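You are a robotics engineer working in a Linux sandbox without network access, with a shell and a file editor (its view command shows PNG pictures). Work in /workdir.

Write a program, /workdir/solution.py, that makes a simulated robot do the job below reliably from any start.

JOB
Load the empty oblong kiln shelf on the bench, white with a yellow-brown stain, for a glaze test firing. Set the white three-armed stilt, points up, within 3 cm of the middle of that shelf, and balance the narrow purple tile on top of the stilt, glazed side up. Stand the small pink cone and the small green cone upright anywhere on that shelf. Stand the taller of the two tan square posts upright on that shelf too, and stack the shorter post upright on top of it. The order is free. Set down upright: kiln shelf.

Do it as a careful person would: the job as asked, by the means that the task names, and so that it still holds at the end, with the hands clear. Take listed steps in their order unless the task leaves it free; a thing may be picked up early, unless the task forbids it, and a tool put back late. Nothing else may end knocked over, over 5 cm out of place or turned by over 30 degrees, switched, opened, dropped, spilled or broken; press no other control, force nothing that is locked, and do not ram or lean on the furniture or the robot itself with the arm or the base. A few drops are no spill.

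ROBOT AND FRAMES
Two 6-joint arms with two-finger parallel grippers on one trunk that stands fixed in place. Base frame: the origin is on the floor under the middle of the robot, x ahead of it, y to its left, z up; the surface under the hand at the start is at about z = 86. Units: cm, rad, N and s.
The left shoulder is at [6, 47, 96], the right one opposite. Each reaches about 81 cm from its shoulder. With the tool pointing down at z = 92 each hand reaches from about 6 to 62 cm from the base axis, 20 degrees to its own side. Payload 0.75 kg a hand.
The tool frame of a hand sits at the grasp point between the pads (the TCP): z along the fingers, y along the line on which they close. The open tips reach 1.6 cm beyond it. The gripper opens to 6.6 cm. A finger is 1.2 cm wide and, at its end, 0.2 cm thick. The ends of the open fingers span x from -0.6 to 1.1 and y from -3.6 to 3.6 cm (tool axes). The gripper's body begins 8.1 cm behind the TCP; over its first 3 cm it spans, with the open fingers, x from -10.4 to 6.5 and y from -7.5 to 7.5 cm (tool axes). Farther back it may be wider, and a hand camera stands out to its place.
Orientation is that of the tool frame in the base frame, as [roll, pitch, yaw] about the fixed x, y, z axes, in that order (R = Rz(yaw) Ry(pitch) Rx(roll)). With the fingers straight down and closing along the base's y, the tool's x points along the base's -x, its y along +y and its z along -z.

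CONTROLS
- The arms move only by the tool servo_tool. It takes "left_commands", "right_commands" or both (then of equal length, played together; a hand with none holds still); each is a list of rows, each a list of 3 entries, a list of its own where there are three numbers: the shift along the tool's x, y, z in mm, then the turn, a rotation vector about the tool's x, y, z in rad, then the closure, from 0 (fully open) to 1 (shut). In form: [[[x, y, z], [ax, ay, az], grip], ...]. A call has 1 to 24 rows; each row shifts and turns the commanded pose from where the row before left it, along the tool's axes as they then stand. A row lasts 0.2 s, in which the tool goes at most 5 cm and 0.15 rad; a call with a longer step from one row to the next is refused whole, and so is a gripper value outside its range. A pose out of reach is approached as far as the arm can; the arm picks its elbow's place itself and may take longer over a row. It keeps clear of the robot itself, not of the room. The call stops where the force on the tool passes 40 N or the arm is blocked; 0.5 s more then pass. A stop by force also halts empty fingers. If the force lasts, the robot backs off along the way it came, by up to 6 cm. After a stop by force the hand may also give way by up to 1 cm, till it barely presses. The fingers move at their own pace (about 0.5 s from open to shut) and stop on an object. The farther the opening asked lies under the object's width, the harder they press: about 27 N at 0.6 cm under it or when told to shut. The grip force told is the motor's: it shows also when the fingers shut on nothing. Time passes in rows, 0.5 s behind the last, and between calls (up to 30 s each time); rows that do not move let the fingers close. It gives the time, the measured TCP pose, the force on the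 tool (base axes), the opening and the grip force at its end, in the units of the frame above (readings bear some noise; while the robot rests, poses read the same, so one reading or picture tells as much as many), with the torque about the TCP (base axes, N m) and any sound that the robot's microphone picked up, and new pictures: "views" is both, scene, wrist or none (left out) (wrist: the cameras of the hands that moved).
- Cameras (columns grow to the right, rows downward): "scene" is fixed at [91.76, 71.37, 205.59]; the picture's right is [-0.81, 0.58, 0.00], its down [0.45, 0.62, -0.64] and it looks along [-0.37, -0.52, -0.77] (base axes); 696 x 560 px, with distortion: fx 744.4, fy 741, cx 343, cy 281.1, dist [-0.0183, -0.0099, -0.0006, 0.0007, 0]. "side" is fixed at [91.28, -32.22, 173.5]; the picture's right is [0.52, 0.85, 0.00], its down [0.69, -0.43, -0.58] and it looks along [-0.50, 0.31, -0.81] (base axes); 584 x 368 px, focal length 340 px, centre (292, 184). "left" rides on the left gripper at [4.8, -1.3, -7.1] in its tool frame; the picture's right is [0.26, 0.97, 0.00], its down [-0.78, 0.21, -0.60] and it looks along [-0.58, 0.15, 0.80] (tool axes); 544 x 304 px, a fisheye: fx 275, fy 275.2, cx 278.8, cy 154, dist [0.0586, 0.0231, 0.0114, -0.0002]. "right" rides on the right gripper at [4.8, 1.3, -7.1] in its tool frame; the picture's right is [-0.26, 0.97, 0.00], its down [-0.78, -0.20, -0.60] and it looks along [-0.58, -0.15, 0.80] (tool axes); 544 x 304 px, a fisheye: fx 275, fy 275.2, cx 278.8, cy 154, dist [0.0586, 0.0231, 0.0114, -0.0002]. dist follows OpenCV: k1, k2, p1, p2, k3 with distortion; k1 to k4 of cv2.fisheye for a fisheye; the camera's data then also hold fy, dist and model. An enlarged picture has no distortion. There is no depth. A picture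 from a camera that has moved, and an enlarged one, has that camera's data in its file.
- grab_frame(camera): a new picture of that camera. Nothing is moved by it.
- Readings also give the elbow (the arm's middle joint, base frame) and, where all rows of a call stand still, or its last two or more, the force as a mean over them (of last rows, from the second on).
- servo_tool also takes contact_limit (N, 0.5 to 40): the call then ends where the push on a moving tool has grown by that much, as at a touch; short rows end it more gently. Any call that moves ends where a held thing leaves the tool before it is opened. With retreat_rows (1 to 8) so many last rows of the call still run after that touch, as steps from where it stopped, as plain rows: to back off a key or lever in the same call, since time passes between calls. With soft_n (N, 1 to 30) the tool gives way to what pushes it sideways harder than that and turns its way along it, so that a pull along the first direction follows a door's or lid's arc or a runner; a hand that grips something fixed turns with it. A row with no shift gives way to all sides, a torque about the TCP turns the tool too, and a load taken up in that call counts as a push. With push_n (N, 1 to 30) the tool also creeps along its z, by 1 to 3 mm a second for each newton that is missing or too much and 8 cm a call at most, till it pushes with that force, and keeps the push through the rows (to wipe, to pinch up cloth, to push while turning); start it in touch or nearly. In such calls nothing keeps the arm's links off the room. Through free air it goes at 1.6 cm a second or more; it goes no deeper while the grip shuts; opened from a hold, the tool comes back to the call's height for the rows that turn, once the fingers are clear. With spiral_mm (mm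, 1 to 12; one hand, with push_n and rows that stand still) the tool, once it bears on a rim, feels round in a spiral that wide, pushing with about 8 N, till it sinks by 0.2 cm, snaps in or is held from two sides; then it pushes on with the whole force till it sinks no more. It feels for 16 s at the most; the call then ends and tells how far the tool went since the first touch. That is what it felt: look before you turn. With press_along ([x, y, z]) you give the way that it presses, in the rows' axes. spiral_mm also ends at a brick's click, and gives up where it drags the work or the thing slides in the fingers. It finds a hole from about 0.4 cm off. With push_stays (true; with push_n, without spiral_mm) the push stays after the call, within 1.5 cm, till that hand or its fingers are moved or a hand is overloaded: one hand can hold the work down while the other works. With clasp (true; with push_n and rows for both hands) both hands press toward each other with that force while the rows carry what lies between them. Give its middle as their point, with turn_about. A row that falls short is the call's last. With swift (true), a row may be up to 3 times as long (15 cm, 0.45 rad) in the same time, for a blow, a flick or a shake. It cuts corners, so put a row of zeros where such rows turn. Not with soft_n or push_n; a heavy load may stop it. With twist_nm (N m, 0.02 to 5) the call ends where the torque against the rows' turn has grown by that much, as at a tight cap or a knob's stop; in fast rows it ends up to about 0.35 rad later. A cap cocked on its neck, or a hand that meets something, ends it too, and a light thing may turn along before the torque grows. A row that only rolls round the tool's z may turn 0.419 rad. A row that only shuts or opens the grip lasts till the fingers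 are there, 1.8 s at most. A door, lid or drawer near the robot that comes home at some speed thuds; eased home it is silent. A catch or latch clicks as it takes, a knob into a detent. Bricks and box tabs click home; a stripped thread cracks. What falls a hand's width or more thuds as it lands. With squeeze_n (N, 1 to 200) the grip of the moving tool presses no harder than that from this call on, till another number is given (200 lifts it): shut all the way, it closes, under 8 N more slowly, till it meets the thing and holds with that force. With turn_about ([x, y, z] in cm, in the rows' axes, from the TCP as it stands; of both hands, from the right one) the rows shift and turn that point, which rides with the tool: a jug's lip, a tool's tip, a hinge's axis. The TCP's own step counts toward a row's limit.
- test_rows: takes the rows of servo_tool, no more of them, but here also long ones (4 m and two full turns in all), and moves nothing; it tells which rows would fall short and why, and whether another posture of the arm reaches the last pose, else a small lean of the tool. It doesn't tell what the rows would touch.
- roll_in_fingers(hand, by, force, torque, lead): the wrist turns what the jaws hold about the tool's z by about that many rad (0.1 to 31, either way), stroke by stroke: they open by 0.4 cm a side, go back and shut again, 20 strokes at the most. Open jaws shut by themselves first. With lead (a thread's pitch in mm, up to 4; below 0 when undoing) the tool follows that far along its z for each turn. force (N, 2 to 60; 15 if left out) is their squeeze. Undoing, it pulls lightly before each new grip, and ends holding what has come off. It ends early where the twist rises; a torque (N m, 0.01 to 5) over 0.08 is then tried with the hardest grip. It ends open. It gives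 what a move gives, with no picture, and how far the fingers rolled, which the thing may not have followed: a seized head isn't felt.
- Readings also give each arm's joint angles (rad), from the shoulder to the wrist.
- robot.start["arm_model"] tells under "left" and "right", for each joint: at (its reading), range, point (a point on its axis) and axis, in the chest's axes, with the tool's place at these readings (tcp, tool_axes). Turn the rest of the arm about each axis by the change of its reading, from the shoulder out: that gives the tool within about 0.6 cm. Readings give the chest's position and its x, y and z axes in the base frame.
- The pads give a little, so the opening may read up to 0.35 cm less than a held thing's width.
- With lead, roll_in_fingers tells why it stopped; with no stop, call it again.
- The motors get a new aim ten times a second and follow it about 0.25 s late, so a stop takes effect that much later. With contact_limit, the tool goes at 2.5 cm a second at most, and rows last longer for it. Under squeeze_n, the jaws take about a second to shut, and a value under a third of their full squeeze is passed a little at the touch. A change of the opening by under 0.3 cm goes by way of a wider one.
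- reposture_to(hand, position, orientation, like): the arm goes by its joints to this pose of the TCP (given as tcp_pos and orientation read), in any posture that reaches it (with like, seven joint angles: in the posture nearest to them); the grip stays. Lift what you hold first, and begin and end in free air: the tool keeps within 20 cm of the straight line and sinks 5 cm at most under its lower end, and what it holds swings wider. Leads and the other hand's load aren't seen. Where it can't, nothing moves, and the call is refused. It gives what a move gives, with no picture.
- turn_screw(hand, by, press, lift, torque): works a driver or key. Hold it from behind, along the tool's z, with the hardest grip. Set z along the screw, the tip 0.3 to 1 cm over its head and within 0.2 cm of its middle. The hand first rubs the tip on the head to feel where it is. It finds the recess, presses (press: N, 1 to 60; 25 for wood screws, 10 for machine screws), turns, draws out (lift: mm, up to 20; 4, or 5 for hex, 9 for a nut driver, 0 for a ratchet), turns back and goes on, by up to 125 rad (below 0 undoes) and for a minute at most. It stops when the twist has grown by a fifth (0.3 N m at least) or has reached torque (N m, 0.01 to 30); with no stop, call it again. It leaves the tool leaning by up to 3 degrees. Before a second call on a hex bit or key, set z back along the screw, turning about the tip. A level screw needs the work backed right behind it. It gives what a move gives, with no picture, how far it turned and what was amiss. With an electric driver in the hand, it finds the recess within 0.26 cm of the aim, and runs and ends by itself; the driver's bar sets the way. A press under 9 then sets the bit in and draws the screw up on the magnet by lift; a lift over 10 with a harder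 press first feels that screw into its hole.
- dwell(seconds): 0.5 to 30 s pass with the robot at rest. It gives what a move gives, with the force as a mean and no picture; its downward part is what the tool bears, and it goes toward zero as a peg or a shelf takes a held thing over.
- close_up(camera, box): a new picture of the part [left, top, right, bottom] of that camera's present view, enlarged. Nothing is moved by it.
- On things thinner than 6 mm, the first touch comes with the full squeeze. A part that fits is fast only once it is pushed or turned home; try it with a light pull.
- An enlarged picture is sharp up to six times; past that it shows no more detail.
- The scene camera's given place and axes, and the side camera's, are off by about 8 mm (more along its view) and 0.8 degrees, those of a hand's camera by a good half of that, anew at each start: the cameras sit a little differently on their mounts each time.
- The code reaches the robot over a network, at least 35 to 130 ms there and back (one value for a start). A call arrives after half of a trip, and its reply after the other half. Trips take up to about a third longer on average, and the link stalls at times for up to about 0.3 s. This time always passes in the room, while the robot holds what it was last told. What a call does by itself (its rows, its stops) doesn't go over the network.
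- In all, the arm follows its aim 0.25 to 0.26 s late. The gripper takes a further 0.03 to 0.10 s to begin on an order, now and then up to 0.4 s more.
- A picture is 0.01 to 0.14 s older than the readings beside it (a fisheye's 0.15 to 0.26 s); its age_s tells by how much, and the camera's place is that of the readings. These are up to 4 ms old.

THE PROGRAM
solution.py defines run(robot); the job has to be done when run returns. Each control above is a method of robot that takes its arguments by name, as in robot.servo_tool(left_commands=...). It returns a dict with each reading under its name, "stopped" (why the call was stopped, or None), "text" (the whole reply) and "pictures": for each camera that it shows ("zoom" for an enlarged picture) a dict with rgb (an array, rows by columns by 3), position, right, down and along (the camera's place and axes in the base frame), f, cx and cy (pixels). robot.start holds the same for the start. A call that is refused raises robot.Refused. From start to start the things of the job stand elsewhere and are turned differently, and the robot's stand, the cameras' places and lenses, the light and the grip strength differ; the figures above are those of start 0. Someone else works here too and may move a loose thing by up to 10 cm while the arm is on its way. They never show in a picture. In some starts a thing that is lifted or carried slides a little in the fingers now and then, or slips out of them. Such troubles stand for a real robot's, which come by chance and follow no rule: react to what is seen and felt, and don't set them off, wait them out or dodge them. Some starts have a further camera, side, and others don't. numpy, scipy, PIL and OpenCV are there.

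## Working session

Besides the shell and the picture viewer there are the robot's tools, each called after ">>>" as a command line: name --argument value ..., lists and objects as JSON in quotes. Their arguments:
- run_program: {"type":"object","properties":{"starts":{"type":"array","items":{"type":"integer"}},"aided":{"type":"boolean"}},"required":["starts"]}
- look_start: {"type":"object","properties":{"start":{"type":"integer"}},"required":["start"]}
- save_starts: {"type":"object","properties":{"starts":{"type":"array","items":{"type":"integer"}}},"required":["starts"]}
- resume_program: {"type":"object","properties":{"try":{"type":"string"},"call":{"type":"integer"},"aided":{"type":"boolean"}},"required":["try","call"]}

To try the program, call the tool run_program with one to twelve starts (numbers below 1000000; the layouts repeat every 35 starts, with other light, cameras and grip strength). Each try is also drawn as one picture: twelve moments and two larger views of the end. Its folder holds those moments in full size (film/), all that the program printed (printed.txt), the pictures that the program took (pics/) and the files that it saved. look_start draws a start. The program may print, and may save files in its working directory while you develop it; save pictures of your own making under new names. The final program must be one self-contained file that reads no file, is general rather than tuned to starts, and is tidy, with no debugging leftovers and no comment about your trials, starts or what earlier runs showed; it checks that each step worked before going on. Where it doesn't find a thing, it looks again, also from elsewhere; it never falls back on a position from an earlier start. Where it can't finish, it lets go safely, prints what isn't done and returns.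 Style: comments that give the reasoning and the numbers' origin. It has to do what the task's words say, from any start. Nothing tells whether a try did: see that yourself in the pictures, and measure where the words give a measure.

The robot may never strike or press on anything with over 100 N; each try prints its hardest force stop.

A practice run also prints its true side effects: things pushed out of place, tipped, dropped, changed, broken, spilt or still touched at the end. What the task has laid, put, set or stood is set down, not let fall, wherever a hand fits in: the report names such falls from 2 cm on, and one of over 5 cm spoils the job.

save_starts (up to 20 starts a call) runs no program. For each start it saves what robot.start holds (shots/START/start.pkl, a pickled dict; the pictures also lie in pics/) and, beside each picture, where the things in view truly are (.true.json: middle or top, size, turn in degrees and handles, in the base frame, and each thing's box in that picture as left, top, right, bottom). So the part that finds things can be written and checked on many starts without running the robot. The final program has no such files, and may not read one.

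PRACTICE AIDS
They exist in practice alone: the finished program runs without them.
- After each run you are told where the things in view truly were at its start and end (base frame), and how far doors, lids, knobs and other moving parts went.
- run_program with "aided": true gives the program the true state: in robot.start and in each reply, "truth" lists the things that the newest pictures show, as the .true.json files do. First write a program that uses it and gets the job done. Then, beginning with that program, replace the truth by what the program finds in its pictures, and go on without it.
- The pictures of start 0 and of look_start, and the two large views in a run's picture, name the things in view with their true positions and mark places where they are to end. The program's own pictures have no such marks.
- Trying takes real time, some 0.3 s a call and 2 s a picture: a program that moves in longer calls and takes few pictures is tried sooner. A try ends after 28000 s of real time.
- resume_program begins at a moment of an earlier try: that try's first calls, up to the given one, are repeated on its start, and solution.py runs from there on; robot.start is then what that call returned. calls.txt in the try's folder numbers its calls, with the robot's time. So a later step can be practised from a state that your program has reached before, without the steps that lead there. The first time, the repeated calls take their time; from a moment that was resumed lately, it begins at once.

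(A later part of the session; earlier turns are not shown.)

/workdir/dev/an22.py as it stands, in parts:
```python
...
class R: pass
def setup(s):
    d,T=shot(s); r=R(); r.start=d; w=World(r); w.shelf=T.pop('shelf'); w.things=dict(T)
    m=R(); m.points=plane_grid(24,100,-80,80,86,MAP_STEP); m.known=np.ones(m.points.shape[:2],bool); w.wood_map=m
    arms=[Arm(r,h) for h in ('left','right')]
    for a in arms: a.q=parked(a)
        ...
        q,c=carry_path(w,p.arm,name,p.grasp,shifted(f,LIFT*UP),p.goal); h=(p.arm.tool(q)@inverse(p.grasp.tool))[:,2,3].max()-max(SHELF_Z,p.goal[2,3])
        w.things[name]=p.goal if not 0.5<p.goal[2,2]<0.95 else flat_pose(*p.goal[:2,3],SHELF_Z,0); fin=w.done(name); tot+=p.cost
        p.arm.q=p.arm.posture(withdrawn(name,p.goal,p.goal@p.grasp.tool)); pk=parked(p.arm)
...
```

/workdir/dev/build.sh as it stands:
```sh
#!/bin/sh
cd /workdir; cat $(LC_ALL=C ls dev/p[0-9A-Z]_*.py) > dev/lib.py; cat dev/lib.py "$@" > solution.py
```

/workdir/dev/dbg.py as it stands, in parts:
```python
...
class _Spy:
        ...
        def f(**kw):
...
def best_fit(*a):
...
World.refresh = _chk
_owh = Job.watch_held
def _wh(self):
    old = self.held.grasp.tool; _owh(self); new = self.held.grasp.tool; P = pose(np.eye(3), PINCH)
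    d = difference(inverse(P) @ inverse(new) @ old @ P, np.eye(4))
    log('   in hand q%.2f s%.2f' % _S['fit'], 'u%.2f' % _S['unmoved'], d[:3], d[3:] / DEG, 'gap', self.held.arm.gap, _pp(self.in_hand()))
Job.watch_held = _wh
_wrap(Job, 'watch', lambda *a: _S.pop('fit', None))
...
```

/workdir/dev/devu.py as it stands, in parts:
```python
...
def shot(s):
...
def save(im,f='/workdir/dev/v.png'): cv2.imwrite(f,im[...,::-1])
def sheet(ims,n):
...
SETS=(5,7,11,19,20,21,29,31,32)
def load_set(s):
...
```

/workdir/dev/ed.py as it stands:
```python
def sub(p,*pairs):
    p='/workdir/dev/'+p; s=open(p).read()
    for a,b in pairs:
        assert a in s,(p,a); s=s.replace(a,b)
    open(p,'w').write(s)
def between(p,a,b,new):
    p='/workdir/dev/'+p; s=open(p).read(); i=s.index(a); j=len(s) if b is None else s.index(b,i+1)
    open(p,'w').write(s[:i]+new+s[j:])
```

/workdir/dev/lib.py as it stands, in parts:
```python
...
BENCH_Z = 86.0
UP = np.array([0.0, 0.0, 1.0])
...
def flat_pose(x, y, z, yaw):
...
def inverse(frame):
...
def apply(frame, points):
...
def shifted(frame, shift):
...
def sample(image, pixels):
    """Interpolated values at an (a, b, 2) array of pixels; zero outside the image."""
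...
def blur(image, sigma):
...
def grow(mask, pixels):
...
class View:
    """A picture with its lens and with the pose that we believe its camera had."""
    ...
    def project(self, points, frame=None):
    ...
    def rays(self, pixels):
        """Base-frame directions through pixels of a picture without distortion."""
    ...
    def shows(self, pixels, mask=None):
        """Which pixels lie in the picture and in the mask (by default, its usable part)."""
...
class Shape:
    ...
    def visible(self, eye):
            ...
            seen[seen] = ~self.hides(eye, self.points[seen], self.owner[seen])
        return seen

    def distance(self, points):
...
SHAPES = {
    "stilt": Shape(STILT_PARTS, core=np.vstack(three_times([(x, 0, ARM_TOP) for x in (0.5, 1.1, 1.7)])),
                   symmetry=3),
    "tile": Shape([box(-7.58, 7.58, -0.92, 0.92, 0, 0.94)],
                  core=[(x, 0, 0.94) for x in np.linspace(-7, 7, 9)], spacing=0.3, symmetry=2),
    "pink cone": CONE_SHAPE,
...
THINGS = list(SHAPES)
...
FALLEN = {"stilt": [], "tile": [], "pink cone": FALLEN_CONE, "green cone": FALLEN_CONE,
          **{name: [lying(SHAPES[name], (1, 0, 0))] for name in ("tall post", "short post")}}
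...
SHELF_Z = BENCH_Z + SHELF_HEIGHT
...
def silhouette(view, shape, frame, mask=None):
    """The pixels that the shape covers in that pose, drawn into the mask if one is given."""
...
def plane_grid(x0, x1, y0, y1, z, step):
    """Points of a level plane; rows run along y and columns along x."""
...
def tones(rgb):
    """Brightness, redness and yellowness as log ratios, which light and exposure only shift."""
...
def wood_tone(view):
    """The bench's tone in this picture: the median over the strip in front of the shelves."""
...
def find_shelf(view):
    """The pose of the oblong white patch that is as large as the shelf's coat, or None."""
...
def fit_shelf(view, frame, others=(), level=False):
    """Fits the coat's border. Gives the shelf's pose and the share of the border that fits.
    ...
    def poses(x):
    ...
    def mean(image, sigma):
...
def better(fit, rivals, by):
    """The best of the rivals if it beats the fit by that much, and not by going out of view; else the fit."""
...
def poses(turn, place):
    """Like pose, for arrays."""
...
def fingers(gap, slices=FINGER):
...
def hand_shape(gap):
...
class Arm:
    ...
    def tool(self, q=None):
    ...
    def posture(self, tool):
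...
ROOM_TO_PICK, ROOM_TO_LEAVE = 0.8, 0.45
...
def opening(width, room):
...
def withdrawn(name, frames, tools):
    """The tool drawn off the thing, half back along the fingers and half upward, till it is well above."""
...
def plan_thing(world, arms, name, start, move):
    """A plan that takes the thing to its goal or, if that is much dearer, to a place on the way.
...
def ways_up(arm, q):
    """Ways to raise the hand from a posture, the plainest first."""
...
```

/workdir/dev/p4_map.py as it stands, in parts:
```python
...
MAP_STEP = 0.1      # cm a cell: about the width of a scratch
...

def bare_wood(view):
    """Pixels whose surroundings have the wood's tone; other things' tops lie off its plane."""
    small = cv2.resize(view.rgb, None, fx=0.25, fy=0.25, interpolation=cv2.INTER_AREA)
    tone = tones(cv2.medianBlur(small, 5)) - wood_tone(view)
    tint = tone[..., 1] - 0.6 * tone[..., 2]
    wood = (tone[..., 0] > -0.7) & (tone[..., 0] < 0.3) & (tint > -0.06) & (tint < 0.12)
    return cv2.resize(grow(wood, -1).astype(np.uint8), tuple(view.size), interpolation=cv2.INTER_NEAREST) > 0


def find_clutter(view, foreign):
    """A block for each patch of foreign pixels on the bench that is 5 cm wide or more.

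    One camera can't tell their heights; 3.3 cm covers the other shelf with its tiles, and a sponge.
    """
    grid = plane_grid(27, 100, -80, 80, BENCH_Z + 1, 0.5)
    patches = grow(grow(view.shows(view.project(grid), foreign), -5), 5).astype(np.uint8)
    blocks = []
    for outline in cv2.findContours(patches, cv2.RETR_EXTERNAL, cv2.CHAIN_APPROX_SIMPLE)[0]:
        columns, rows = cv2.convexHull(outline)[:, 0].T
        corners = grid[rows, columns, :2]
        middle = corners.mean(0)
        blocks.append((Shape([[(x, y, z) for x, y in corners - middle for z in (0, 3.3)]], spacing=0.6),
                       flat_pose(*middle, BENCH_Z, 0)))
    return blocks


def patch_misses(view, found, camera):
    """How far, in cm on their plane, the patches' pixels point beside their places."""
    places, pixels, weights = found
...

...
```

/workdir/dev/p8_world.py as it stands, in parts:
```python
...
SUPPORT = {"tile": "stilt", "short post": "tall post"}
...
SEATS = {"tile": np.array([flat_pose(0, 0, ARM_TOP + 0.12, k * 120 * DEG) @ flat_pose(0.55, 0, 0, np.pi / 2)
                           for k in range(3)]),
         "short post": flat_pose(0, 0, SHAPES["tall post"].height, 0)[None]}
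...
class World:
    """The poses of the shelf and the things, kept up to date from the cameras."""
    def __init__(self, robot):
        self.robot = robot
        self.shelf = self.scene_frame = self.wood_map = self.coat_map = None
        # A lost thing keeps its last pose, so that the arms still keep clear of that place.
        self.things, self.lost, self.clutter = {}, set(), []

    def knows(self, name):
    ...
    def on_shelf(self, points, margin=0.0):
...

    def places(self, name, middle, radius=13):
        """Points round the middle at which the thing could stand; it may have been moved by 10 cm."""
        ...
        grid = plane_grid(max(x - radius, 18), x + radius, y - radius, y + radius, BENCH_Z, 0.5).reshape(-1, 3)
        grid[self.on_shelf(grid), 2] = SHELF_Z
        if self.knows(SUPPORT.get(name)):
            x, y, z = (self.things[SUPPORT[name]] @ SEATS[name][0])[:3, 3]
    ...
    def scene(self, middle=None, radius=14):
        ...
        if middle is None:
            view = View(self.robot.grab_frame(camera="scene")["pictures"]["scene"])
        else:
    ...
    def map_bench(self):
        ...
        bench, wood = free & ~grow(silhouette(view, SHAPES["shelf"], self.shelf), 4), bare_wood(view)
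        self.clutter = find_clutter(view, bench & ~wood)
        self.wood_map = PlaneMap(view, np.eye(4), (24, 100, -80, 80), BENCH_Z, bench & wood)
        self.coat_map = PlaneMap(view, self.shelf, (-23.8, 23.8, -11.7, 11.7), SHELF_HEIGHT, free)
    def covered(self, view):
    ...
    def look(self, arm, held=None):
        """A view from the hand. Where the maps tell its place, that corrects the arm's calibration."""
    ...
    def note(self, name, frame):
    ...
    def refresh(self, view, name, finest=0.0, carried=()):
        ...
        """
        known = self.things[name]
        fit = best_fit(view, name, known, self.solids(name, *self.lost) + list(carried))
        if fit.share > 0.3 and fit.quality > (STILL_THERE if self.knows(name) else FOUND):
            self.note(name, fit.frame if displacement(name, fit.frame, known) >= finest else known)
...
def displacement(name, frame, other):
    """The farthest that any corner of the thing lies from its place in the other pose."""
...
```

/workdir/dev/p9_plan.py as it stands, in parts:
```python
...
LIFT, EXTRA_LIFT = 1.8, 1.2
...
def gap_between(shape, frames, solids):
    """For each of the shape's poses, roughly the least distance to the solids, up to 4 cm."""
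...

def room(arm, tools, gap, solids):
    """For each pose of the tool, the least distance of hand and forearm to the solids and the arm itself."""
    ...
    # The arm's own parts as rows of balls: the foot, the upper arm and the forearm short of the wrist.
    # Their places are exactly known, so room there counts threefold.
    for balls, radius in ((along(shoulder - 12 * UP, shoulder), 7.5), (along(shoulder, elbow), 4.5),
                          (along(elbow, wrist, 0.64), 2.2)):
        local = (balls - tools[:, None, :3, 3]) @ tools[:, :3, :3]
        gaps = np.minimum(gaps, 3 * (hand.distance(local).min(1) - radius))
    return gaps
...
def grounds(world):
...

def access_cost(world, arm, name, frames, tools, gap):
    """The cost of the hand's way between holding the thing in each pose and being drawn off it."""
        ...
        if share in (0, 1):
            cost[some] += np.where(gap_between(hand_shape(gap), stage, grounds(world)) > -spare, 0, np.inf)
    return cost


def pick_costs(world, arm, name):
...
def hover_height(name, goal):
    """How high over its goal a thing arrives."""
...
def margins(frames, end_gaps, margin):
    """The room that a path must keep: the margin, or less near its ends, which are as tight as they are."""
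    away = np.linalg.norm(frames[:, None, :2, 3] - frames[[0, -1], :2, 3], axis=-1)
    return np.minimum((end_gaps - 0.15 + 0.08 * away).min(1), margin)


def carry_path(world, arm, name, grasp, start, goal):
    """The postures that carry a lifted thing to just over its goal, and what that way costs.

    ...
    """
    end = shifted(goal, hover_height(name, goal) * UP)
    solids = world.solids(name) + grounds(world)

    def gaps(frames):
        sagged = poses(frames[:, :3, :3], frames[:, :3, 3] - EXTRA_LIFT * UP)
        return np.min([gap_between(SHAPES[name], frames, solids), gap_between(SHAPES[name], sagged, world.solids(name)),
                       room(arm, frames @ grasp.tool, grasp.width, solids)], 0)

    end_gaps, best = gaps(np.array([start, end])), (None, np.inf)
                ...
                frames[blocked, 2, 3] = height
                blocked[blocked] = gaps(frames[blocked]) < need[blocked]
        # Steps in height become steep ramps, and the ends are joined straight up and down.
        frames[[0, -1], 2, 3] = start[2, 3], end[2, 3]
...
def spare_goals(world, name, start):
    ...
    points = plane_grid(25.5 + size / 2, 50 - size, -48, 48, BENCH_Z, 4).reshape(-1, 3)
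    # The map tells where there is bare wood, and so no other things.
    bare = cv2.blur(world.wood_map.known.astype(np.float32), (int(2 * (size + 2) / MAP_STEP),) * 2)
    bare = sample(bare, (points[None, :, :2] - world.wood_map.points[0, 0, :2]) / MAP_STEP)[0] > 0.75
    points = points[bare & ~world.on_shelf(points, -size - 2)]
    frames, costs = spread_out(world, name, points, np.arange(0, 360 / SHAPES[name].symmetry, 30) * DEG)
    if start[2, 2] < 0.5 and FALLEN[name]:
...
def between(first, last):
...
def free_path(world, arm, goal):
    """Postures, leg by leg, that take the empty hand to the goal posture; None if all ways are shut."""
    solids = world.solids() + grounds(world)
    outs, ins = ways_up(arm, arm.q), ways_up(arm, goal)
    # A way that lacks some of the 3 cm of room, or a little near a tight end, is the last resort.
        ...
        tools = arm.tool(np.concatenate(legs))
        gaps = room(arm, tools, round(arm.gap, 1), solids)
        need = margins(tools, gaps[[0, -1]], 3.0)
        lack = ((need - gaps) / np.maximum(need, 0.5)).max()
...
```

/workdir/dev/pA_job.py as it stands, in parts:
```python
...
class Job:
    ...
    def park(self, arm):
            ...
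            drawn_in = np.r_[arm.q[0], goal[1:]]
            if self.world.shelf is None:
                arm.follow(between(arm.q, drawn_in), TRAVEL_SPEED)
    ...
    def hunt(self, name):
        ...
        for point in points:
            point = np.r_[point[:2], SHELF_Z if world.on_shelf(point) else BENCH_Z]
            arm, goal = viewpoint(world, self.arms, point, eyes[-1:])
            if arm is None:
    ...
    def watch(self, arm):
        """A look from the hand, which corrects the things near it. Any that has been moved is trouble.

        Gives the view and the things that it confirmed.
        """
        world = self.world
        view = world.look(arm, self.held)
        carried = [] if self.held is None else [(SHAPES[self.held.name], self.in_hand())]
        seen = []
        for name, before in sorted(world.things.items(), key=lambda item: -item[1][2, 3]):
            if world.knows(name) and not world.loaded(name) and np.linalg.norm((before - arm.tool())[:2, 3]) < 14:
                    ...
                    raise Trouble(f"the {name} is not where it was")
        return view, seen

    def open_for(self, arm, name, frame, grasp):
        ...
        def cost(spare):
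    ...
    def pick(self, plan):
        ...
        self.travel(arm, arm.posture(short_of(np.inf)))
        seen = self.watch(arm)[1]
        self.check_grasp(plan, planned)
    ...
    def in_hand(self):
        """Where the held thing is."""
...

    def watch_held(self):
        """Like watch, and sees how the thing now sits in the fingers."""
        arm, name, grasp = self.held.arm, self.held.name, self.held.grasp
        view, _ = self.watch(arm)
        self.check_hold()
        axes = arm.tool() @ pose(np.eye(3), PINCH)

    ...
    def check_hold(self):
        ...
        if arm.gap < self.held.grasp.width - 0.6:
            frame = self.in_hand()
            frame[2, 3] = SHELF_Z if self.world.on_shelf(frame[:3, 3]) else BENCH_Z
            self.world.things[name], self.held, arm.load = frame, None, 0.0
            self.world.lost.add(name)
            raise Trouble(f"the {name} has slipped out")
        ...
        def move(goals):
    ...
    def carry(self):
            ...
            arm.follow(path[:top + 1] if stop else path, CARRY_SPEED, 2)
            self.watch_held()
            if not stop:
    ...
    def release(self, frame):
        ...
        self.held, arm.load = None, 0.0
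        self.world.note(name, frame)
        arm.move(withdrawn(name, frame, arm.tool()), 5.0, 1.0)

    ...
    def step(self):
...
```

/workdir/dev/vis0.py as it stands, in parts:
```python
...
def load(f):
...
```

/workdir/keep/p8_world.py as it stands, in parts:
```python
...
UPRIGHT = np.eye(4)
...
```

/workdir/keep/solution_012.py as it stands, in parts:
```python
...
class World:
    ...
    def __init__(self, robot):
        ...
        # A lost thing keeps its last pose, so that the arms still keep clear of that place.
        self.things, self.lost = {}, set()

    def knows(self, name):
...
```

View /workdir/dev/v.png

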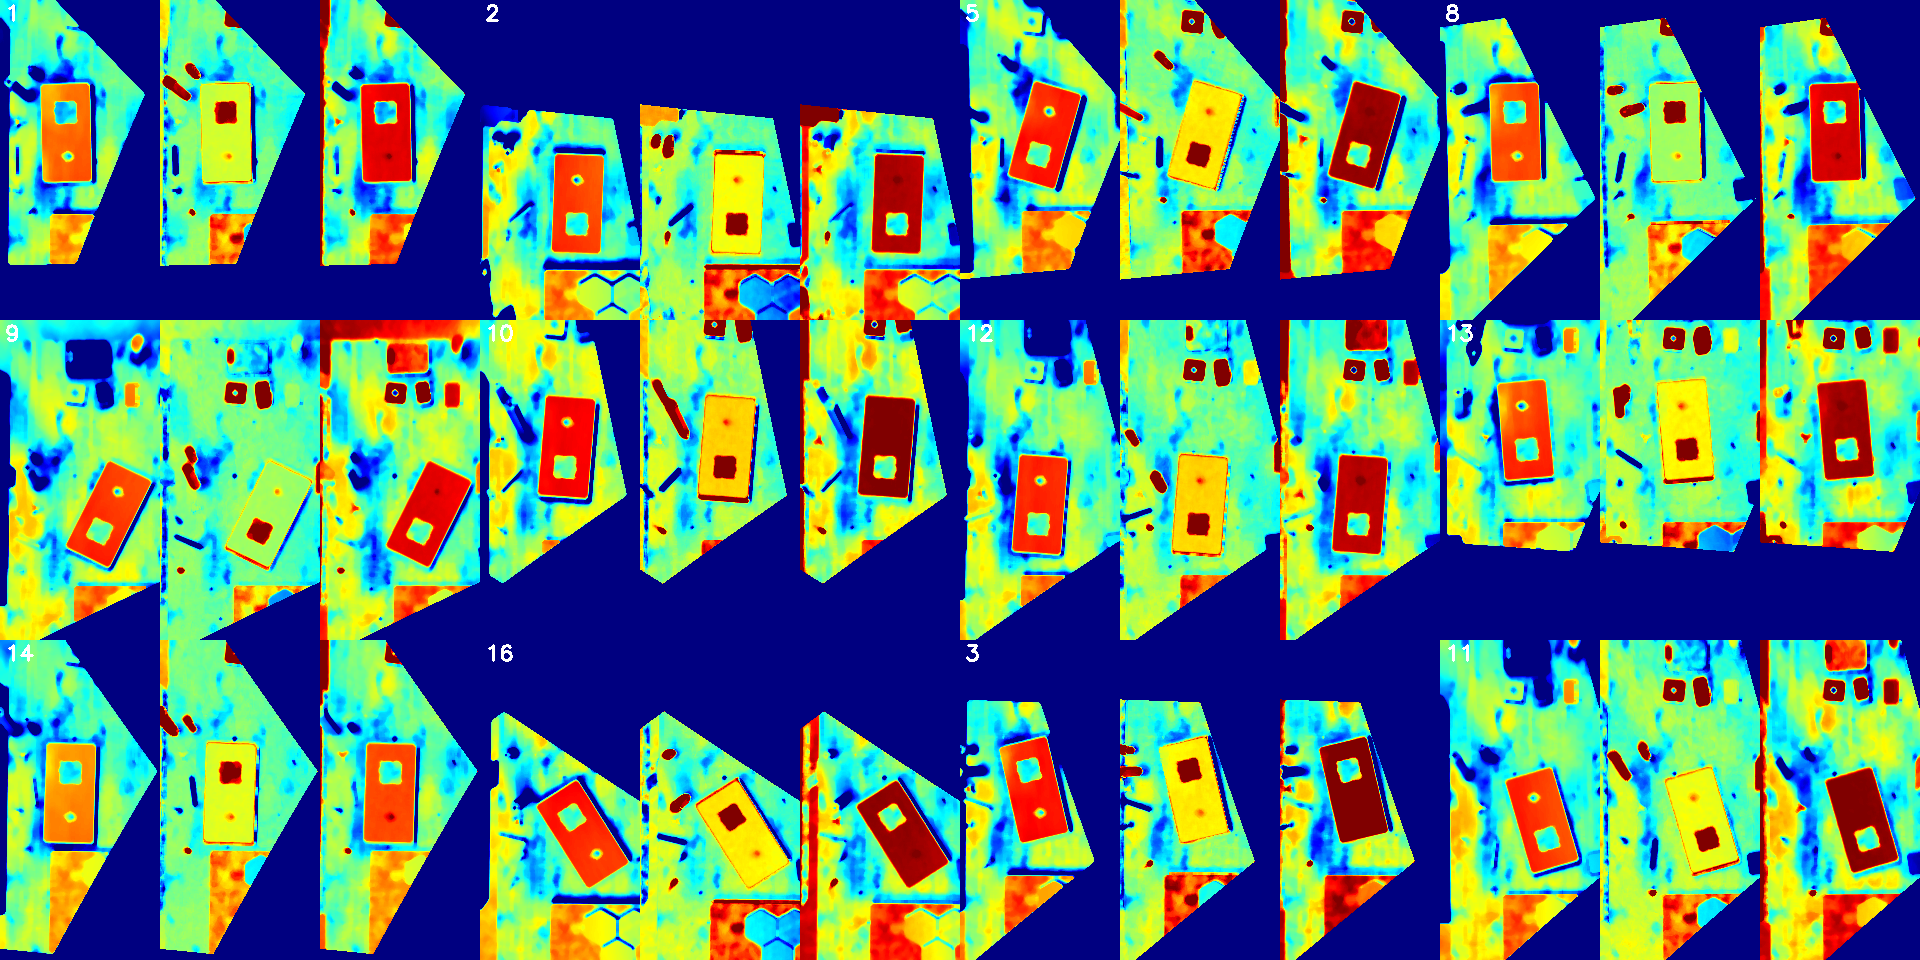

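```bash
cd /workdir/dev && cat > /tmp/e2.py <<'EOF'
import sys; sys.path.insert(0,'/workdir/dev')
from ed import *
between('p4_map.py','def bare_wood(view):','def patch_misses','''def bare_wood(view):
    """Pixels whose surroundings have the wood's tone; other things' tops lie off its plane."""
    small = cv2.resize(view.rgb, None, fx=0.25, fy=0.25, interpolation=cv2.INTER_AREA)
    light, red, yellow = np.moveaxis(tones(cv2.medianBlur(small, 5)) - wood_tone(view), -1, 0)
    # The wood's grain and shadows change redness and yellowness in step. The cream shelf is less red.
    tint = red - 0.6 * yellow
    wood = (light > -0.7) & (light < 0.3) & (tint + red > -0.075) & (tint > -0.06) & (tint < 0.12)
    return cv2.resize(grow(wood, -1).astype(np.uint8), tuple(view.size), interpolation=cv2.INTER_NEAREST) > 0


class Clutter:
    """All else on the bench, as one solid: it may lie wherever a patch 5 cm wide is not seen to be clear.

    One camera can't tell its height; 3.3 cm covers the other shelf with its tiles, and a sponge.
    """
    GRID = plane_grid(20, 100, -80, 80, BENCH_Z + 1, 0.5)
    middle, radius, skin = np.zeros(3), np.inf, np.zeros((1, 3))

    def __init__(self, clear):
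        self.aside = 0.5 * cv2.distanceTransform(grow(grow(clear, 5), -5).astype(np.uint8), cv2.DIST_L2, 5)

    def distance(self, points):
        cells = np.round((points - self.GRID[0, 0])[..., 1::-1] / 0.5).astype(int)
        cells = cells.clip(0, np.array(self.aside.shape) - 1)
        return np.maximum(self.aside[cells[..., 0], cells[..., 1]], points[..., 2] - BENCH_Z - 3.3)


''')
sub('p8_world.py',
('''        self.things, self.lost, self.clutter = {}, set(), []
''','''        self.things, self.lost = {}, set()
'''),
('''self.wood_map = self.coat_map = None''','''self.wood_map = self.coat_map = self.clutter = None'''),
('''        self.clutter = find_clutter(view, bench & ~wood)
''','''        # Nothing else lies on the shelf, on the things, or before the bench's edge at x = 23.5.
        clear = view.shows(view.project(Clutter.GRID), view.usable & (wood | ~bench))
        self.clutter = Clutter(clear | self.on_shelf(Clutter.GRID, -1) | (Clutter.GRID[..., 0] < 27))
'''))
sub('p9_plan.py',
('''def access_cost(world, arm, name, frames, tools, gap):''','''def clutter(world):
    return [(world.clutter, np.eye(4))]


def access_cost(world, arm, name, frames, tools, gap):'''),
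('''            cost[some] += np.where(gap_between(hand_shape(gap), stage, grounds(world)) > -spare, 0, np.inf)
''','''            cost[some] += np.where(gap_between(hand_shape(gap), stage, grounds(world)) > -spare, 0, np.inf)
            # What passes for clutter may be only a stain or a shadow, so it does not rule a way out.
            cost[some] += 3 * (gap_between(hand_shape(gap), stage, clutter(world)) < 0.5)
'''),
('''    """The room that a path must keep: the margin, or less near its ends, which are as tight as they are."""
    away = np.linalg.norm(frames[:, None, :2, 3] - frames[[0, -1], :2, 3], axis=-1)
    return np.minimum((end_gaps - 0.15 + 0.08 * away).min(1), margin)
''','''    """The room that a path must keep: the margin, or less near its ends, which are as tight as they are.

    The gaps have a row for each end and a column for each kind of obstacle.
    """
    away = np.linalg.norm(frames[:, None, :2, 3] - frames[[0, -1], :2, 3], axis=-1, keepdims=True)
    return np.minimum((end_gaps - 0.15 + 0.08 * away).min(1), margin)
'''),
('''    end = shifted(goal, hover_height(name, goal) * UP)
    solids = world.solids(name) + grounds(world)

    def gaps(frames):
        sagged = poses(frames[:, :3, :3], frames[:, :3, 3] - EXTRA_LIFT * UP)
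        return np.min([gap_between(SHAPES[name], frames, solids), gap_between(SHAPES[name], sagged, world.solids(name)),
                       room(arm, frames @ grasp.tool, grasp.width, solids)], 0)
''','''    end, shape = shifted(goal, hover_height(name, goal) * UP), SHAPES[name]
    solids = world.solids(name) + grounds(world)

    def gaps(frames):
        tools, sagged = frames @ grasp.tool, poses(frames[:, :3, :3], frames[:, :3, 3] - EXTRA_LIFT * UP)
        known = [gap_between(shape, frames, solids), gap_between(shape, sagged, world.solids(name)),
                 room(arm, tools, grasp.width, solids)]
        # The clutter's height has a centimetre to spare in it.
        unknown = [gap_between(shape, frames + UPWARD, clutter(world)),
                   gap_between(hand_shape(grasp.width), tools + UPWARD, clutter(world))]
        return np.c_[np.min(known, 0), np.min(unknown, 0)]
'''.replace('frames + UPWARD','raised').replace('tools + UPWARD','raised @ grasp.tool').replace('''        unknown = [''','''        raised = poses(frames[:, :3, :3], frames[:, :3, 3] + 1.0 * UP)
        unknown = [''')),
('''                blocked[blocked] = gaps(frames[blocked]) < need[blocked]
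''','''                blocked[blocked] = (gaps(frames[blocked]) < need[blocked]).any(1)
'''),
('''    # The map tells where there is bare wood, and so no other things.
    bare = cv2.blur(world.wood_map.known.astype(np.float32), (int(2 * (size + 2) / MAP_STEP),) * 2)
    bare = sample(bare, (points[None, :, :2] - world.wood_map.points[0, 0, :2]) / MAP_STEP)[0] > 0.75
    points = points[bare & ~world.on_shelf(points, -size - 2)]
''','''    points = points[(world.clutter.distance(points) > size + 2) & ~world.on_shelf(points, -size - 2)]
'''),
('''    solids = world.solids() + grounds(world)
    outs, ins''','''    solids = world.solids() + grounds(world) + clutter(world)
    outs, ins'''),
('''        gaps = room(arm, tools, round(arm.gap, 1), solids)
''','''        gaps = room(arm, tools, round(arm.gap, 1), solids)[:, None]
'''))
sub('pA_job.py',('if self.world.shelf is None:','if self.world.clutter is None:'))
EOF
python /tmp/e2.py && sh build.sh dev/dbg.py && cat > an30.py <<'EOF'
from devu import *
ims=[]
def show(view,c,tag):
    im=np.ascontiguousarray(sample(view.rgb,view.project(c.GRID)).astype(np.uint8))
    im[c.aside==0]=im[c.aside==0]*[1,0.5,0.5]+[0,0,0]; im[(c.aside==0)&(im.sum(-1)==0)]=[70,0,0]
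    im=np.ascontiguousarray(im[::-1]); cv2.putText(im,str(tag),(5,20),0,0.7,(255,255,0),2); ims.append(im)
def get(s):
    d,T=shot(s); w0=View(d['pictures']['scene'])
    big=View(dict(d['pictures']['scene'],model=None,dist=None,rgb=np.zeros((w0.size[1]*3,w0.size[0]*3,3)),f=w0.focal[0]*3,fy=w0.focal[1]*3,cx=(w0.centre[0]+.5)*3,cy=(w0.centre[1]+.5)*3))
    g=np.stack(np.meshgrid(np.arange(big.size[0]),np.arange(big.size[1])),-1); px=w0.project(w0.frame[:3,3]+big.rays(g)); big.rgb=sample(w0.rgb,px); big.usable=w0.shows(px)
    w=World(None); w.shelf,_=fit_shelf(big,find_shelf(big),level=True); T.pop('shelf',None); w.things=T
    view=big; bench=big.usable&~w.covered(big)&~grow(silhouette(big,SHAPES['shelf'],w.shelf),4); wood=bare_wood(big)
    clear = view.shows(view.project(Clutter.GRID), view.usable & (wood | ~bench))
    return big,Clutter(clear | w.on_shelf(Clutter.GRID, -1) | (Clutter.GRID[..., 0] < 27))
C={}
for s in map(int,sys.argv[1:]):
    v,c=get(s); show(v,c,s); C[s]=c.aside
pickle.dump(C,open('clutter.pkl','wb'))
save(sheet(ims,12))
EOF
OMP_NUM_THREADS=1 timeout 560 python an30.py $(seq 0 34)
```

```text
(no output)
```

View /workdir/dev/v.png

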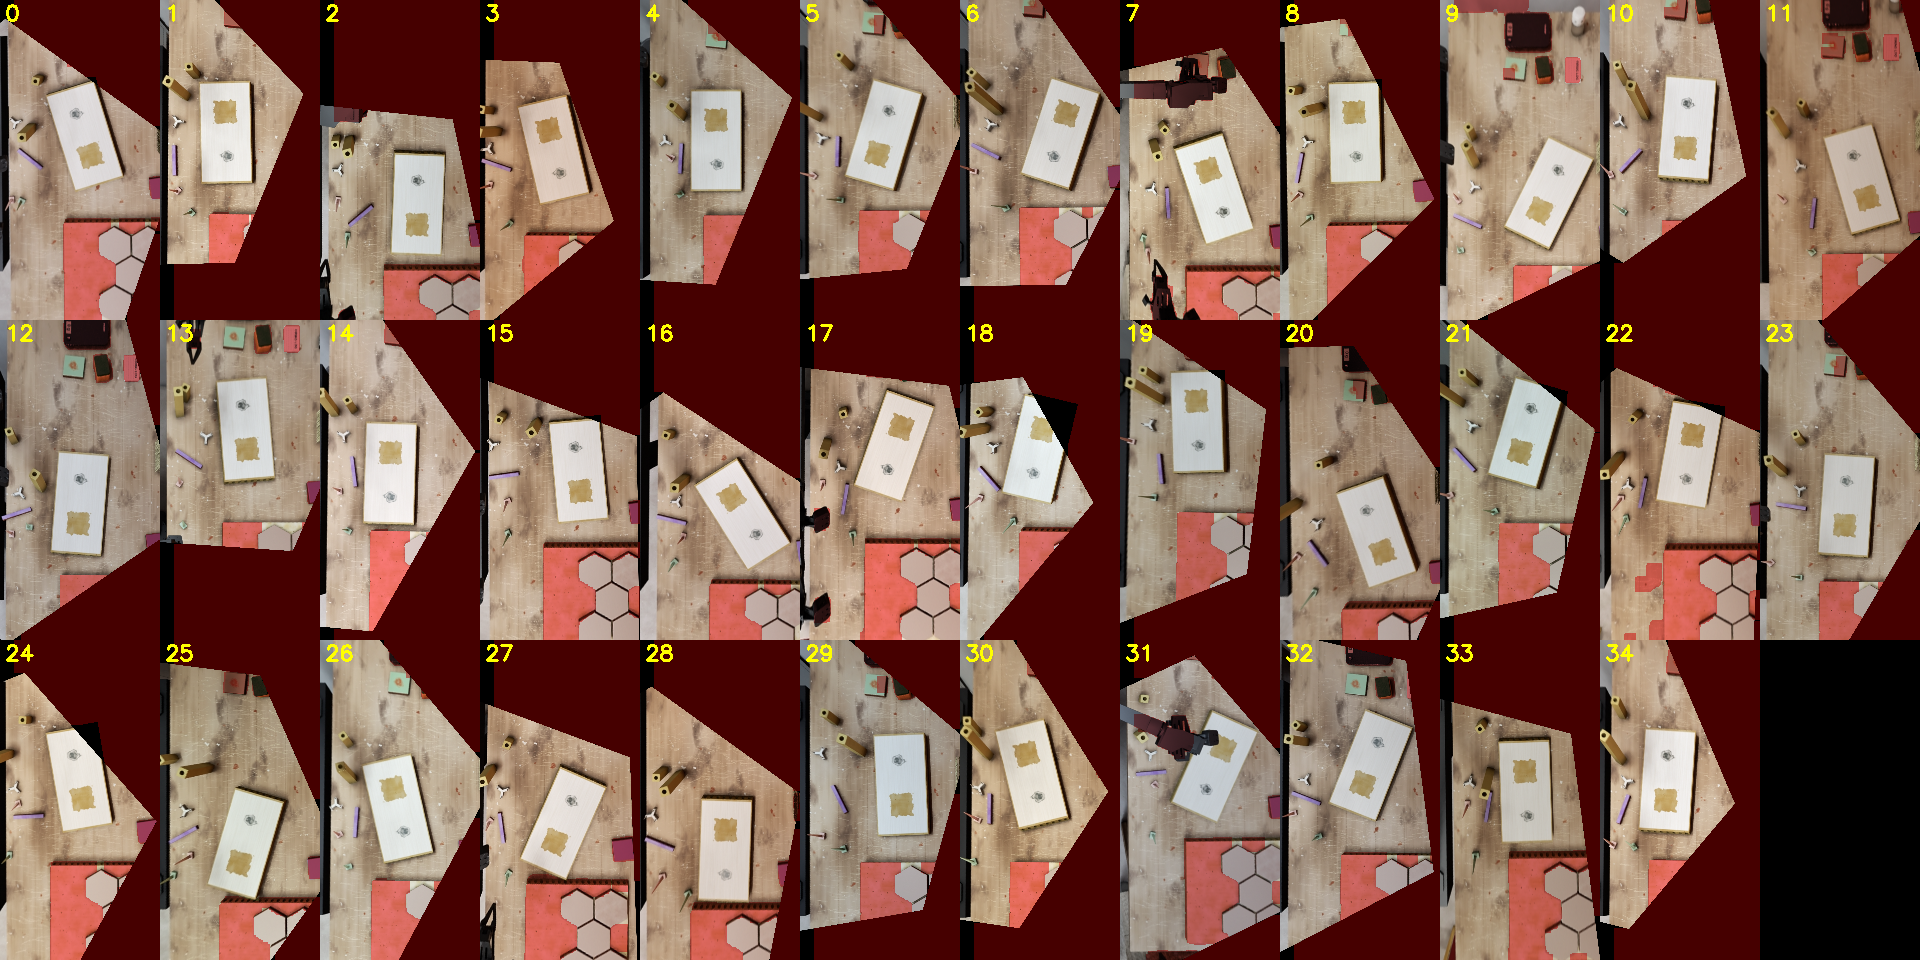

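```bash
cd /workdir/dev && cat > /tmp/e3.py <<'EOF'
import sys; sys.path.insert(0,'/workdir/dev')
from ed import *
sub('pA_job.py',
('''        view = world.look(arm, self.held)
        carried = [] if self.held is None else [(SHAPES[self.held.name], self.in_hand())]
        seen = []
''','''        view, carried, seen = world.look(arm, self.held), [], []
        if self.held is not None:
            self.check_hold()
            self.refit_held(view)
            carried = [(SHAPES[self.held.name], self.in_hand())]
'''),
('''        """A look from the hand, which corrects the things near it. Any that has been moved is trouble.

        Gives the view and the things that it confirmed.
''','''        """A look from the hand, which corrects the things in and near it. Any that has been moved is trouble.

        Gives the names of the things that it confirmed.
'''),
('        return view, seen\n','        return seen\n'),
('self.watch(arm)[1]','self.watch(arm)'),
('''    def watch_held(self):
        """Like watch, and sees how the thing now sits in the fingers."""
        arm, name, grasp = self.held.arm, self.held.name, self.held.grasp
        view, _ = self.watch(arm)
        self.check_hold()
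''','''    def refit_held(self, view):
        """Sees how the thing now sits in the fingers."""
        _, arm, name, grasp, _ = self.held
'''),
('self.watch_held()','self.watch(arm)'),
('''            frame = self.in_hand()
            frame[2, 3] = SHELF_Z if self.world.on_shelf(frame[:3, 3]) else BENCH_Z
            self.world.things[name], self.held, arm.load = frame, None, 0.0
''','''            self.world.things[name], self.held, arm.load = self.world.at_rest(name, self.in_hand()), None, 0.0
'''),
('''        self.world.note(name, frame)
        arm.move(withdrawn''','''        self.world.note(name, self.world.at_rest(name, frame))
        arm.move(withdrawn'''),
('''            point = np.r_[point[:2], SHELF_Z if world.on_shelf(point) else BENCH_Z]
''','''            point = np.r_[point[:2], world.ground(point)]
'''))
sub('p8_world.py',
('''    def places(self, name''','''    def ground(self, points):
        """The height of the shelf or the bench under the points."""
        return np.where(self.on_shelf(points), SHELF_Z, BENCH_Z)

    def at_rest(self, name, frame):
        """How a thing that is free in about that pose will stand or lie on what is under it."""
        rest = max([UPRIGHT] + FALLEN[name], key=lambda each: each[2, :3] @ frame[2, :3] + 0.1 * each[2, 2])
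        x, y, _ = middle = apply(frame, SHAPES[name].core.mean(0) * (rest is not UPRIGHT))
        z = self.ground(middle)
        if self.knows(SUPPORT.get(name)):
            seat = (self.things[SUPPORT[name]] @ SEATS[name][0])[:3, 3]
            z = seat[2] if np.linalg.norm((middle - seat)[:2]) < 2 and middle[2] > seat[2] - 0.7 else z
        turn = frame @ inverse(rest)
        return flat_pose(x, y, z, np.arctan2(turn[1, 0] - turn[0, 1], turn[0, 0] + turn[1, 1])) @ rest

    def places(self, name'''),
('''        grid[self.on_shelf(grid), 2] = SHELF_Z
''','''        grid[:, 2] = self.ground(grid)
'''),
('''        known = self.things[name]
        fit = best_fit(view, name, known, self.solids(name, *self.lost) + list(carried))
''','''        known, others = self.things[name], self.solids(name, *self.lost) + list(carried)
        fit, settled = best_fit(view, name, known, others), self.at_rest(name, known)
        if displacement(name, settled, known) > 0.05:
            fit = better(fit, [best_fit(view, name, settled, others)], 0.0)
'''))
sub('dbg.py',
('''_owh = Job.watch_held
def _wh(self):
    old = self.held.grasp.tool; _owh(self);''','''_owh = Job.refit_held
def _wh(self, view):
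    _S.pop('fit', None); old = self.held.grasp.tool; _owh(self, view);'''),
('Job.watch_held = _wh','Job.refit_held = _wh'))
sub('an22.py',('''    m=R(); m.points=plane_grid(24,100,-80,80,86,MAP_STEP); m.known=np.ones(m.points.shape[:2],bool); w.wood_map=m
''','''    w.clutter=Clutter.__new__(Clutter); w.clutter.aside=pickle.load(open('/workdir/dev/clutter.pkl','rb'))[s]
'''),("w.things[name]=p.goal if not 0.5<p.goal[2,2]<0.95 else flat_pose(*p.goal[:2,3],SHELF_Z,0);","w.things[name]=w.at_rest(name,p.goal); assert 0.5<p.goal[2,2]<0.95 or displacement(name,p.goal,w.things[name])<0.02,(name,p.goal,w.things[name]);"))
EOF
python /tmp/e3.py && sh build.sh dev/dbg.py && (OMP_NUM_THREADS=1 timeout 560 python an22.py B1 $(seq 0 17) > o1.txt 2>&1 & OMP_NUM_THREADS=1 timeout 560 python an22.py B1 $(seq 18 34) > o2.txt 2>&1; wait; cat o1.txt o2.txt | cut -c1-200)
```

```text
0 st l 3 L35|ti l 5 L28 h4|pi r 4 L35|gr l 6 L46 h3|ta l 2 L20|sh l 3 L20 h3 T22 20s
1 st l 1 L20|ti l 4 L10 h4|pi r 1 L10|gr r 4 L35 h3|ta l 0 L10|sh l 2 L0 h3 T12 18s
2 st r 3 L35|ti r 6 L-25 h4|pi r 1 L10|NOWAY|gr r 4 L41 h3|ta r 4 L41|sh r 6 L41 e0.78 h3 T24 7s
3 st l 5 L35 h4|ti l 5 L28 h4|pi r 1 L20|gr r 5 L28 h3|ta l 1 L0|sh l 2 L10 h3 T18 20s
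4 st l 2 L28 h4|ti l 4 L20 h4|pi r 1 L20|gr r 3 L35 h4|ta l 1 L0|sh l 2 L10 h3 T13 30s
5 st l 4 L46|ti l 5 L28 h4|pi r 2 L28|gr r 3 L41 h3|ta l 2 L20|sh l 3 L28 h3 T18 19s
6 st l 6 L46|ti l 7 L41 h4|pi r 3 L35|gr r 5 L50|ta l 3 L35|sh l 5 L41 h3 T29 22s
7 st r 3 L35|ti r 5 L28 h4|pi r 2 L20|gr r 3 L35|ta l 4 L41|sh l 5 L50 h3 T21 13s
8 st l 2 L20 h3|ti l 4 L20 h4|pi r 2 L28|gr r 5 L41 h3|ta l 1 L0|sh l 2 L10 h3 T16 18s
9 st r 6 L46|ti r 8 L46 h4|pi r 1 L10|gr r 3 L35 h3|ta r 5 L35 h4|sh r 6 L46 h3 T29 11s
10 st l 3 L35|ti l 5 L28 h4|pi r 2 L35|gr r 6 L46|ta l 1 L10|sh l 3 L20 h3 T19 21s
11 st r 5 L46|ti r 7 L41 e0.84 h4|pi r 3 L35|gr r 6 L46|ta l 5 L46|sh l 5 L50 h3 T32 15s
12 st r 3 L28 h3|ti r 5 L20 h6|pi r 1 L0|gr r 2 L20|ta l 1 L28|sh l 4 L35 h3 T16 21s
13 st l 1 L20|ti l 4 L20 h4|pi l 2 L10|gr r 5 L41 e0.83|ta l 3 L20 h4|sh l 3 L28 h3 T18 29s
14 st l 3 L35|ti r 5 L35 h4|pi r 1 L0|gr r 2 L28 h3|ta l 1 L10|sh l 2 L10 h3 T14 16s
15 st l 6 L50 e0.82|ti l 7 L46 h4|pi r 3 L35|gr r 6 L41|ta l 1 L20|sh l 3 L28 h3 T26 20s
16 st r 5 L50 h3|ti r 6 L41 h4|pi r 2 L35|gr r 4 L41 h3|ta l 6 L50 e0.85 h4|sh l 7 L56 e0.80 h3 T31 8s
17 st l 4 L41 h4|ti l 5 L35 h4|pi l 2 L28 h3|gr r 5 L41|ta l 2 L20|sh l 3 L28 h3 T21 17s
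18 st l 2 L28|ti l 4 L20 h4|pi r 1 L20|gr r 3 L41 h3|ta l 1 L10|sh l 3 L20 h3 T14 17s
19 st l 1 L10|ti l 4 L10 h4|pi l 2 L0|gr l 2 L35 h3|ta l 3 L20 h6|sh l 3 L20 h3 T15 23s
20 st r 3 L35|ti r 5 L28 h4|pi r 2 L20|gr r 3 L28|ta r 6 L41 h6|sh r 7 L50 h3 T26 19s
21 st l 2 L28 h3|ti l 4 L20 h4|pi l 2 L28 h3|gr r 6 L46 e0.83|ta l 2 L20|sh l 3 L20 h3 T19 17s
22 st l 5 L41 h3|ti l 5 L35 h4|pi r 2 L28|gr r 5 L41|ta l 2 L10|sh l 2 L20 h3 T21 10s
23 st r 3 L35 h3|ti r 5 L28 h4|pi r 1 L10|gr r 3 L35|ta l 2 L35|sh l 4 L41 h3 T19 21s
24 st l 2 L28|ti l 7 L35 h4|pi l 1 L10|gr r 2 L20|ta l 3 L20|sh l 3 L28 h3 T19 21s
25 st r 2 L28 h3|ti r 4 L20 h4|pi r 1 L0|gr r 2 L20|ta l 6 L50 e0.84|sh l 7 L56 e0.79 h3 T23 9s
26 st r 3 L28|ti r 5 L28 h4|pi r 1 L10|gr r 4 L41 h3|ta l 1 L20|sh l 2 L20 h3 T16 12s
27 st r 3 L28|ti r 5 L28 h4|pi r 1 L0|gr r 1 L10|ta l 4 L41|sh l 5 L50 h3 T19 17s
28 st r 2 L28|ti r 5 L20 h4|pi r 1 L10|gr r 2 L28|ta r 4 L41|sh r 5 L46 h3 T18 7s
29 st l 8 L50 e0.82|ti> l 5 L20|ti l 8 L46 e0.79 h4|pi r 3 L35 h3|gr r 7 L41|ta l 1 L28|sh l 4 L28 h3 T36 28s
30 st l 1 L20|ti l 4 L20 h4|pi r 2 L20|gr r 5 L28|ta l 0 L0|sh l 2 L0 h3 T15 25s
31 st l 4 L35|ti l 5 L35 h4|pi r 1 L28|gr r 3 L41|ta l 2 L28|sh l 4 L35 h3 T20 19s
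32 st l 3 L35|ti l 5 L28 h4|pi l 2 L35 h3|gr r 4 L41|ta l 2 L20|sh l 4 L28 h3 T20 21s
33 st l 5 L28 e0.85 h4|ti r 6 L41 h4|pi r 1 L20|gr r 4 L35 h3|ta l 1 L10|sh l 2 L20 h3 T19 21s
34 st l 2 L20 h3|ti l 4 L20 h4|pi r 1 L10|gr r 2 L20|ta l 1 L0|sh l 2 L0 h3 T12 21s
```

```bash
cd /workdir/dev && cat > an32.py <<'EOF'
from an22 import *
s=2; w,arms=setup(s); rng=np.random.default_rng(s+ord('1'))
for name in THINGS: w.things[name]=w.things[name]@flat_pose(0,0,0,rng.uniform(-1,1)*(0.15 if name=='tile' else 3))
for name in THINGS[:4]:
    p=plan_thing(w,arms,name,w.things[name],functools.partial(plan_move,w,arms,name))
    if name!='green cone': w.things[name]=p.goal
arm=p.arm; f=w.things[name]; arm.gap=opening(p.grasp.width,ROOM_TO_PICK); goal=arm.posture(withdrawn(name,f,f@p.grasp.tool)); print(f[:3,3],goal,arm.q)
outs, ins = ways_up(arm, arm.q), ways_up(arm, goal)
for last in range(len(ins)):
    legs=[outs[0],between(outs[0][-1],ins[last][-1]),ins[last][::-1]]; tools=arm.tool(np.concatenate(legs))
    for S in ([],grounds(w),clutter(w),w.solids()):
        g=room(arm,tools,arm.gap,S); print(last,g.min().round(2),g.argmin(),len(g),g[[0,-1]],end=' | ')
    print()
EOF
OMP_NUM_THREADS=1 timeout 200 python an32.py
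```

```text
[ 32.7 -39.1  86. ] [ 0.11  0.34  1.6   0.2   1.88 -2.86] [-1.   -0.24  1.5  -0.    1.89  0.  ]
0 0.97 67 75 [4.  2.4] | 0 0.97 67 75 [4.  2.4] | 0 0.97 67 75 [4.  2.4] | 0 0.97 67 75 [4.  2.4] | 
1 0.97 67 79 [4.  2.4] | 1 0.97 67 79 [4.  2.4] | 1 0.97 67 79 [4.  2.4] | 1 0.97 67 79 [4.  2.4] | 
2 0.97 67 82 [4.  2.4] | 2 0.97 67 82 [4.  2.4] | 2 0.97 67 82 [4.  2.4] | 2 0.97 67 82 [4.  2.4] | 
3 0.97 67 87 [4.  2.4] | 3 0.97 67 87 [4.  2.4] | 3 0.97 67 87 [4.  2.4] | 3 0.97 67 87 [4.  2.4] | 
4 -5.37 71 83 [4.  2.4] | 4 -5.37 71 83 [4.  2.4] | 4 -5.37 71 83 [4.  2.4] | 4 -5.37 71 83 [4.  2.4] | 
5 -4.46 71 83 [4.  2.4] | 5 -4.46 71 83 [4.  2.4] | 5 -4.46 71 83 [4.  2.4] | 5 -4.46 71 83 [4.  2.4] | 
6 -5.52 71 83 [4.  2.4] | 6 -5.52 71 83 [4.  2.4] | 6 -5.52 71 83 [4.  2.4] | 6 -5.52 71 83 [4.  2.4] | 
```

```bash
cd /workdir/dev && cat > /tmp/e4.py <<'EOF'
import sys; sys.path.insert(0,'/workdir/dev')
from ed import *
sub('p9_plan.py',
('def room(arm, tools, gap, solids):','def room(arm, tools, gap, solids, own=3):'),
('''    # Their places are exactly known, so room there counts threefold.
''','''    # Their places are exactly known, so room there counts `own` times as much.
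'''),
('3 * (hand.distance(local)','own * (hand.distance(local)'),
('room(arm, tools, round(arm.gap, 1), solids)[:, None]','room(arm, tools, round(arm.gap, 1), solids, own=10)[:, None]'))
EOF
python /tmp/e4.py && sh build.sh dev/dbg.py && OMP_NUM_THREADS=1 timeout 200 python an22.py B1 2 && cat > an33.py <<'EOF'
from devu import *
for s in SETS:
    D=load_set(s); v=D['scene']
    small = cv2.resize(v.rgb, None, fx=0.25, fy=0.25, interpolation=cv2.INTER_AREA)
    light, red, yellow = np.moveaxis(tones(cv2.medianBlur(small, 5)) - wood_tone(v), -1, 0); tint = red - 0.6 * yellow
    old=(light > -0.7) & (light < 0.3)  & (tint > -0.06) & (tint < 0.12); old=cv2.resize(grow(old, -1).astype(np.uint8), tuple(v.size), interpolation=cv2.INTER_NEAREST) > 0
    px=v.project(plane_grid(26,44,-50,50,86,0.5)); print(s,v.shows(px,old).sum()/v.shows(px).sum(),v.shows(px,bare_wood(v)).sum()/v.shows(px).sum())
EOF
OMP_NUM_THREADS=1 timeout 200 python an33.py; python - <<'EOF'
import numpy as np
used={0,1,3,5,7,9,11,12,19,20,21,26,29,30,31,32,105,142,179,216,253,290,327,364,401,438}
print([1000+37*i for i in range(40)]); print([(1000+37*i)%35 for i in range(40)])
EOF
```

```text
2 st r 3 L35|ti r 6 L-25 h4|pi r 1 L10|gr r 4 L41 h3|ta r 4 L41|sh r 6 L41 e0.78 h3 T24 8s
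5 0.9081944444444444 0.8973611111111112
7 0.9004249291784703 0.8905099150141643
11 0.9105555555555556 0.90125
19 0.8668055555555556 0.8594444444444445
20 0.9073611111111111 0.8958333333333334
21 0.9169444444444445 0.9080555555555555
29 0.8734722222222222 0.8675
31 0.9280555555555555 0.9193055555555556
32 0.8963888888888889 0.8861111111111111
[1000, 1037, 1074, 1111, 1148, 1185, 1222, 1259, 1296, 1333, 1370, 1407, 1444, 1481, 1518, 1555, 1592, 1629, 1666, 1703, 1740, 1777, 1814, 1851, 1888, 1925, 1962, 1999, 2036, 2073, 2110, 2147, 2184, 2221, 2258, 2295, 2332, 2369, 2406, 2443]
[20, 22, 24, 26, 28, 30, 32, 34, 1, 3, 5, 7, 9, 11, 13, 15, 17, 19, 21, 23, 25, 27, 29, 31, 33, 0, 2, 4, 6, 8, 10, 12, 14, 16, 18, 20, 22, 24, 26, 28]
```

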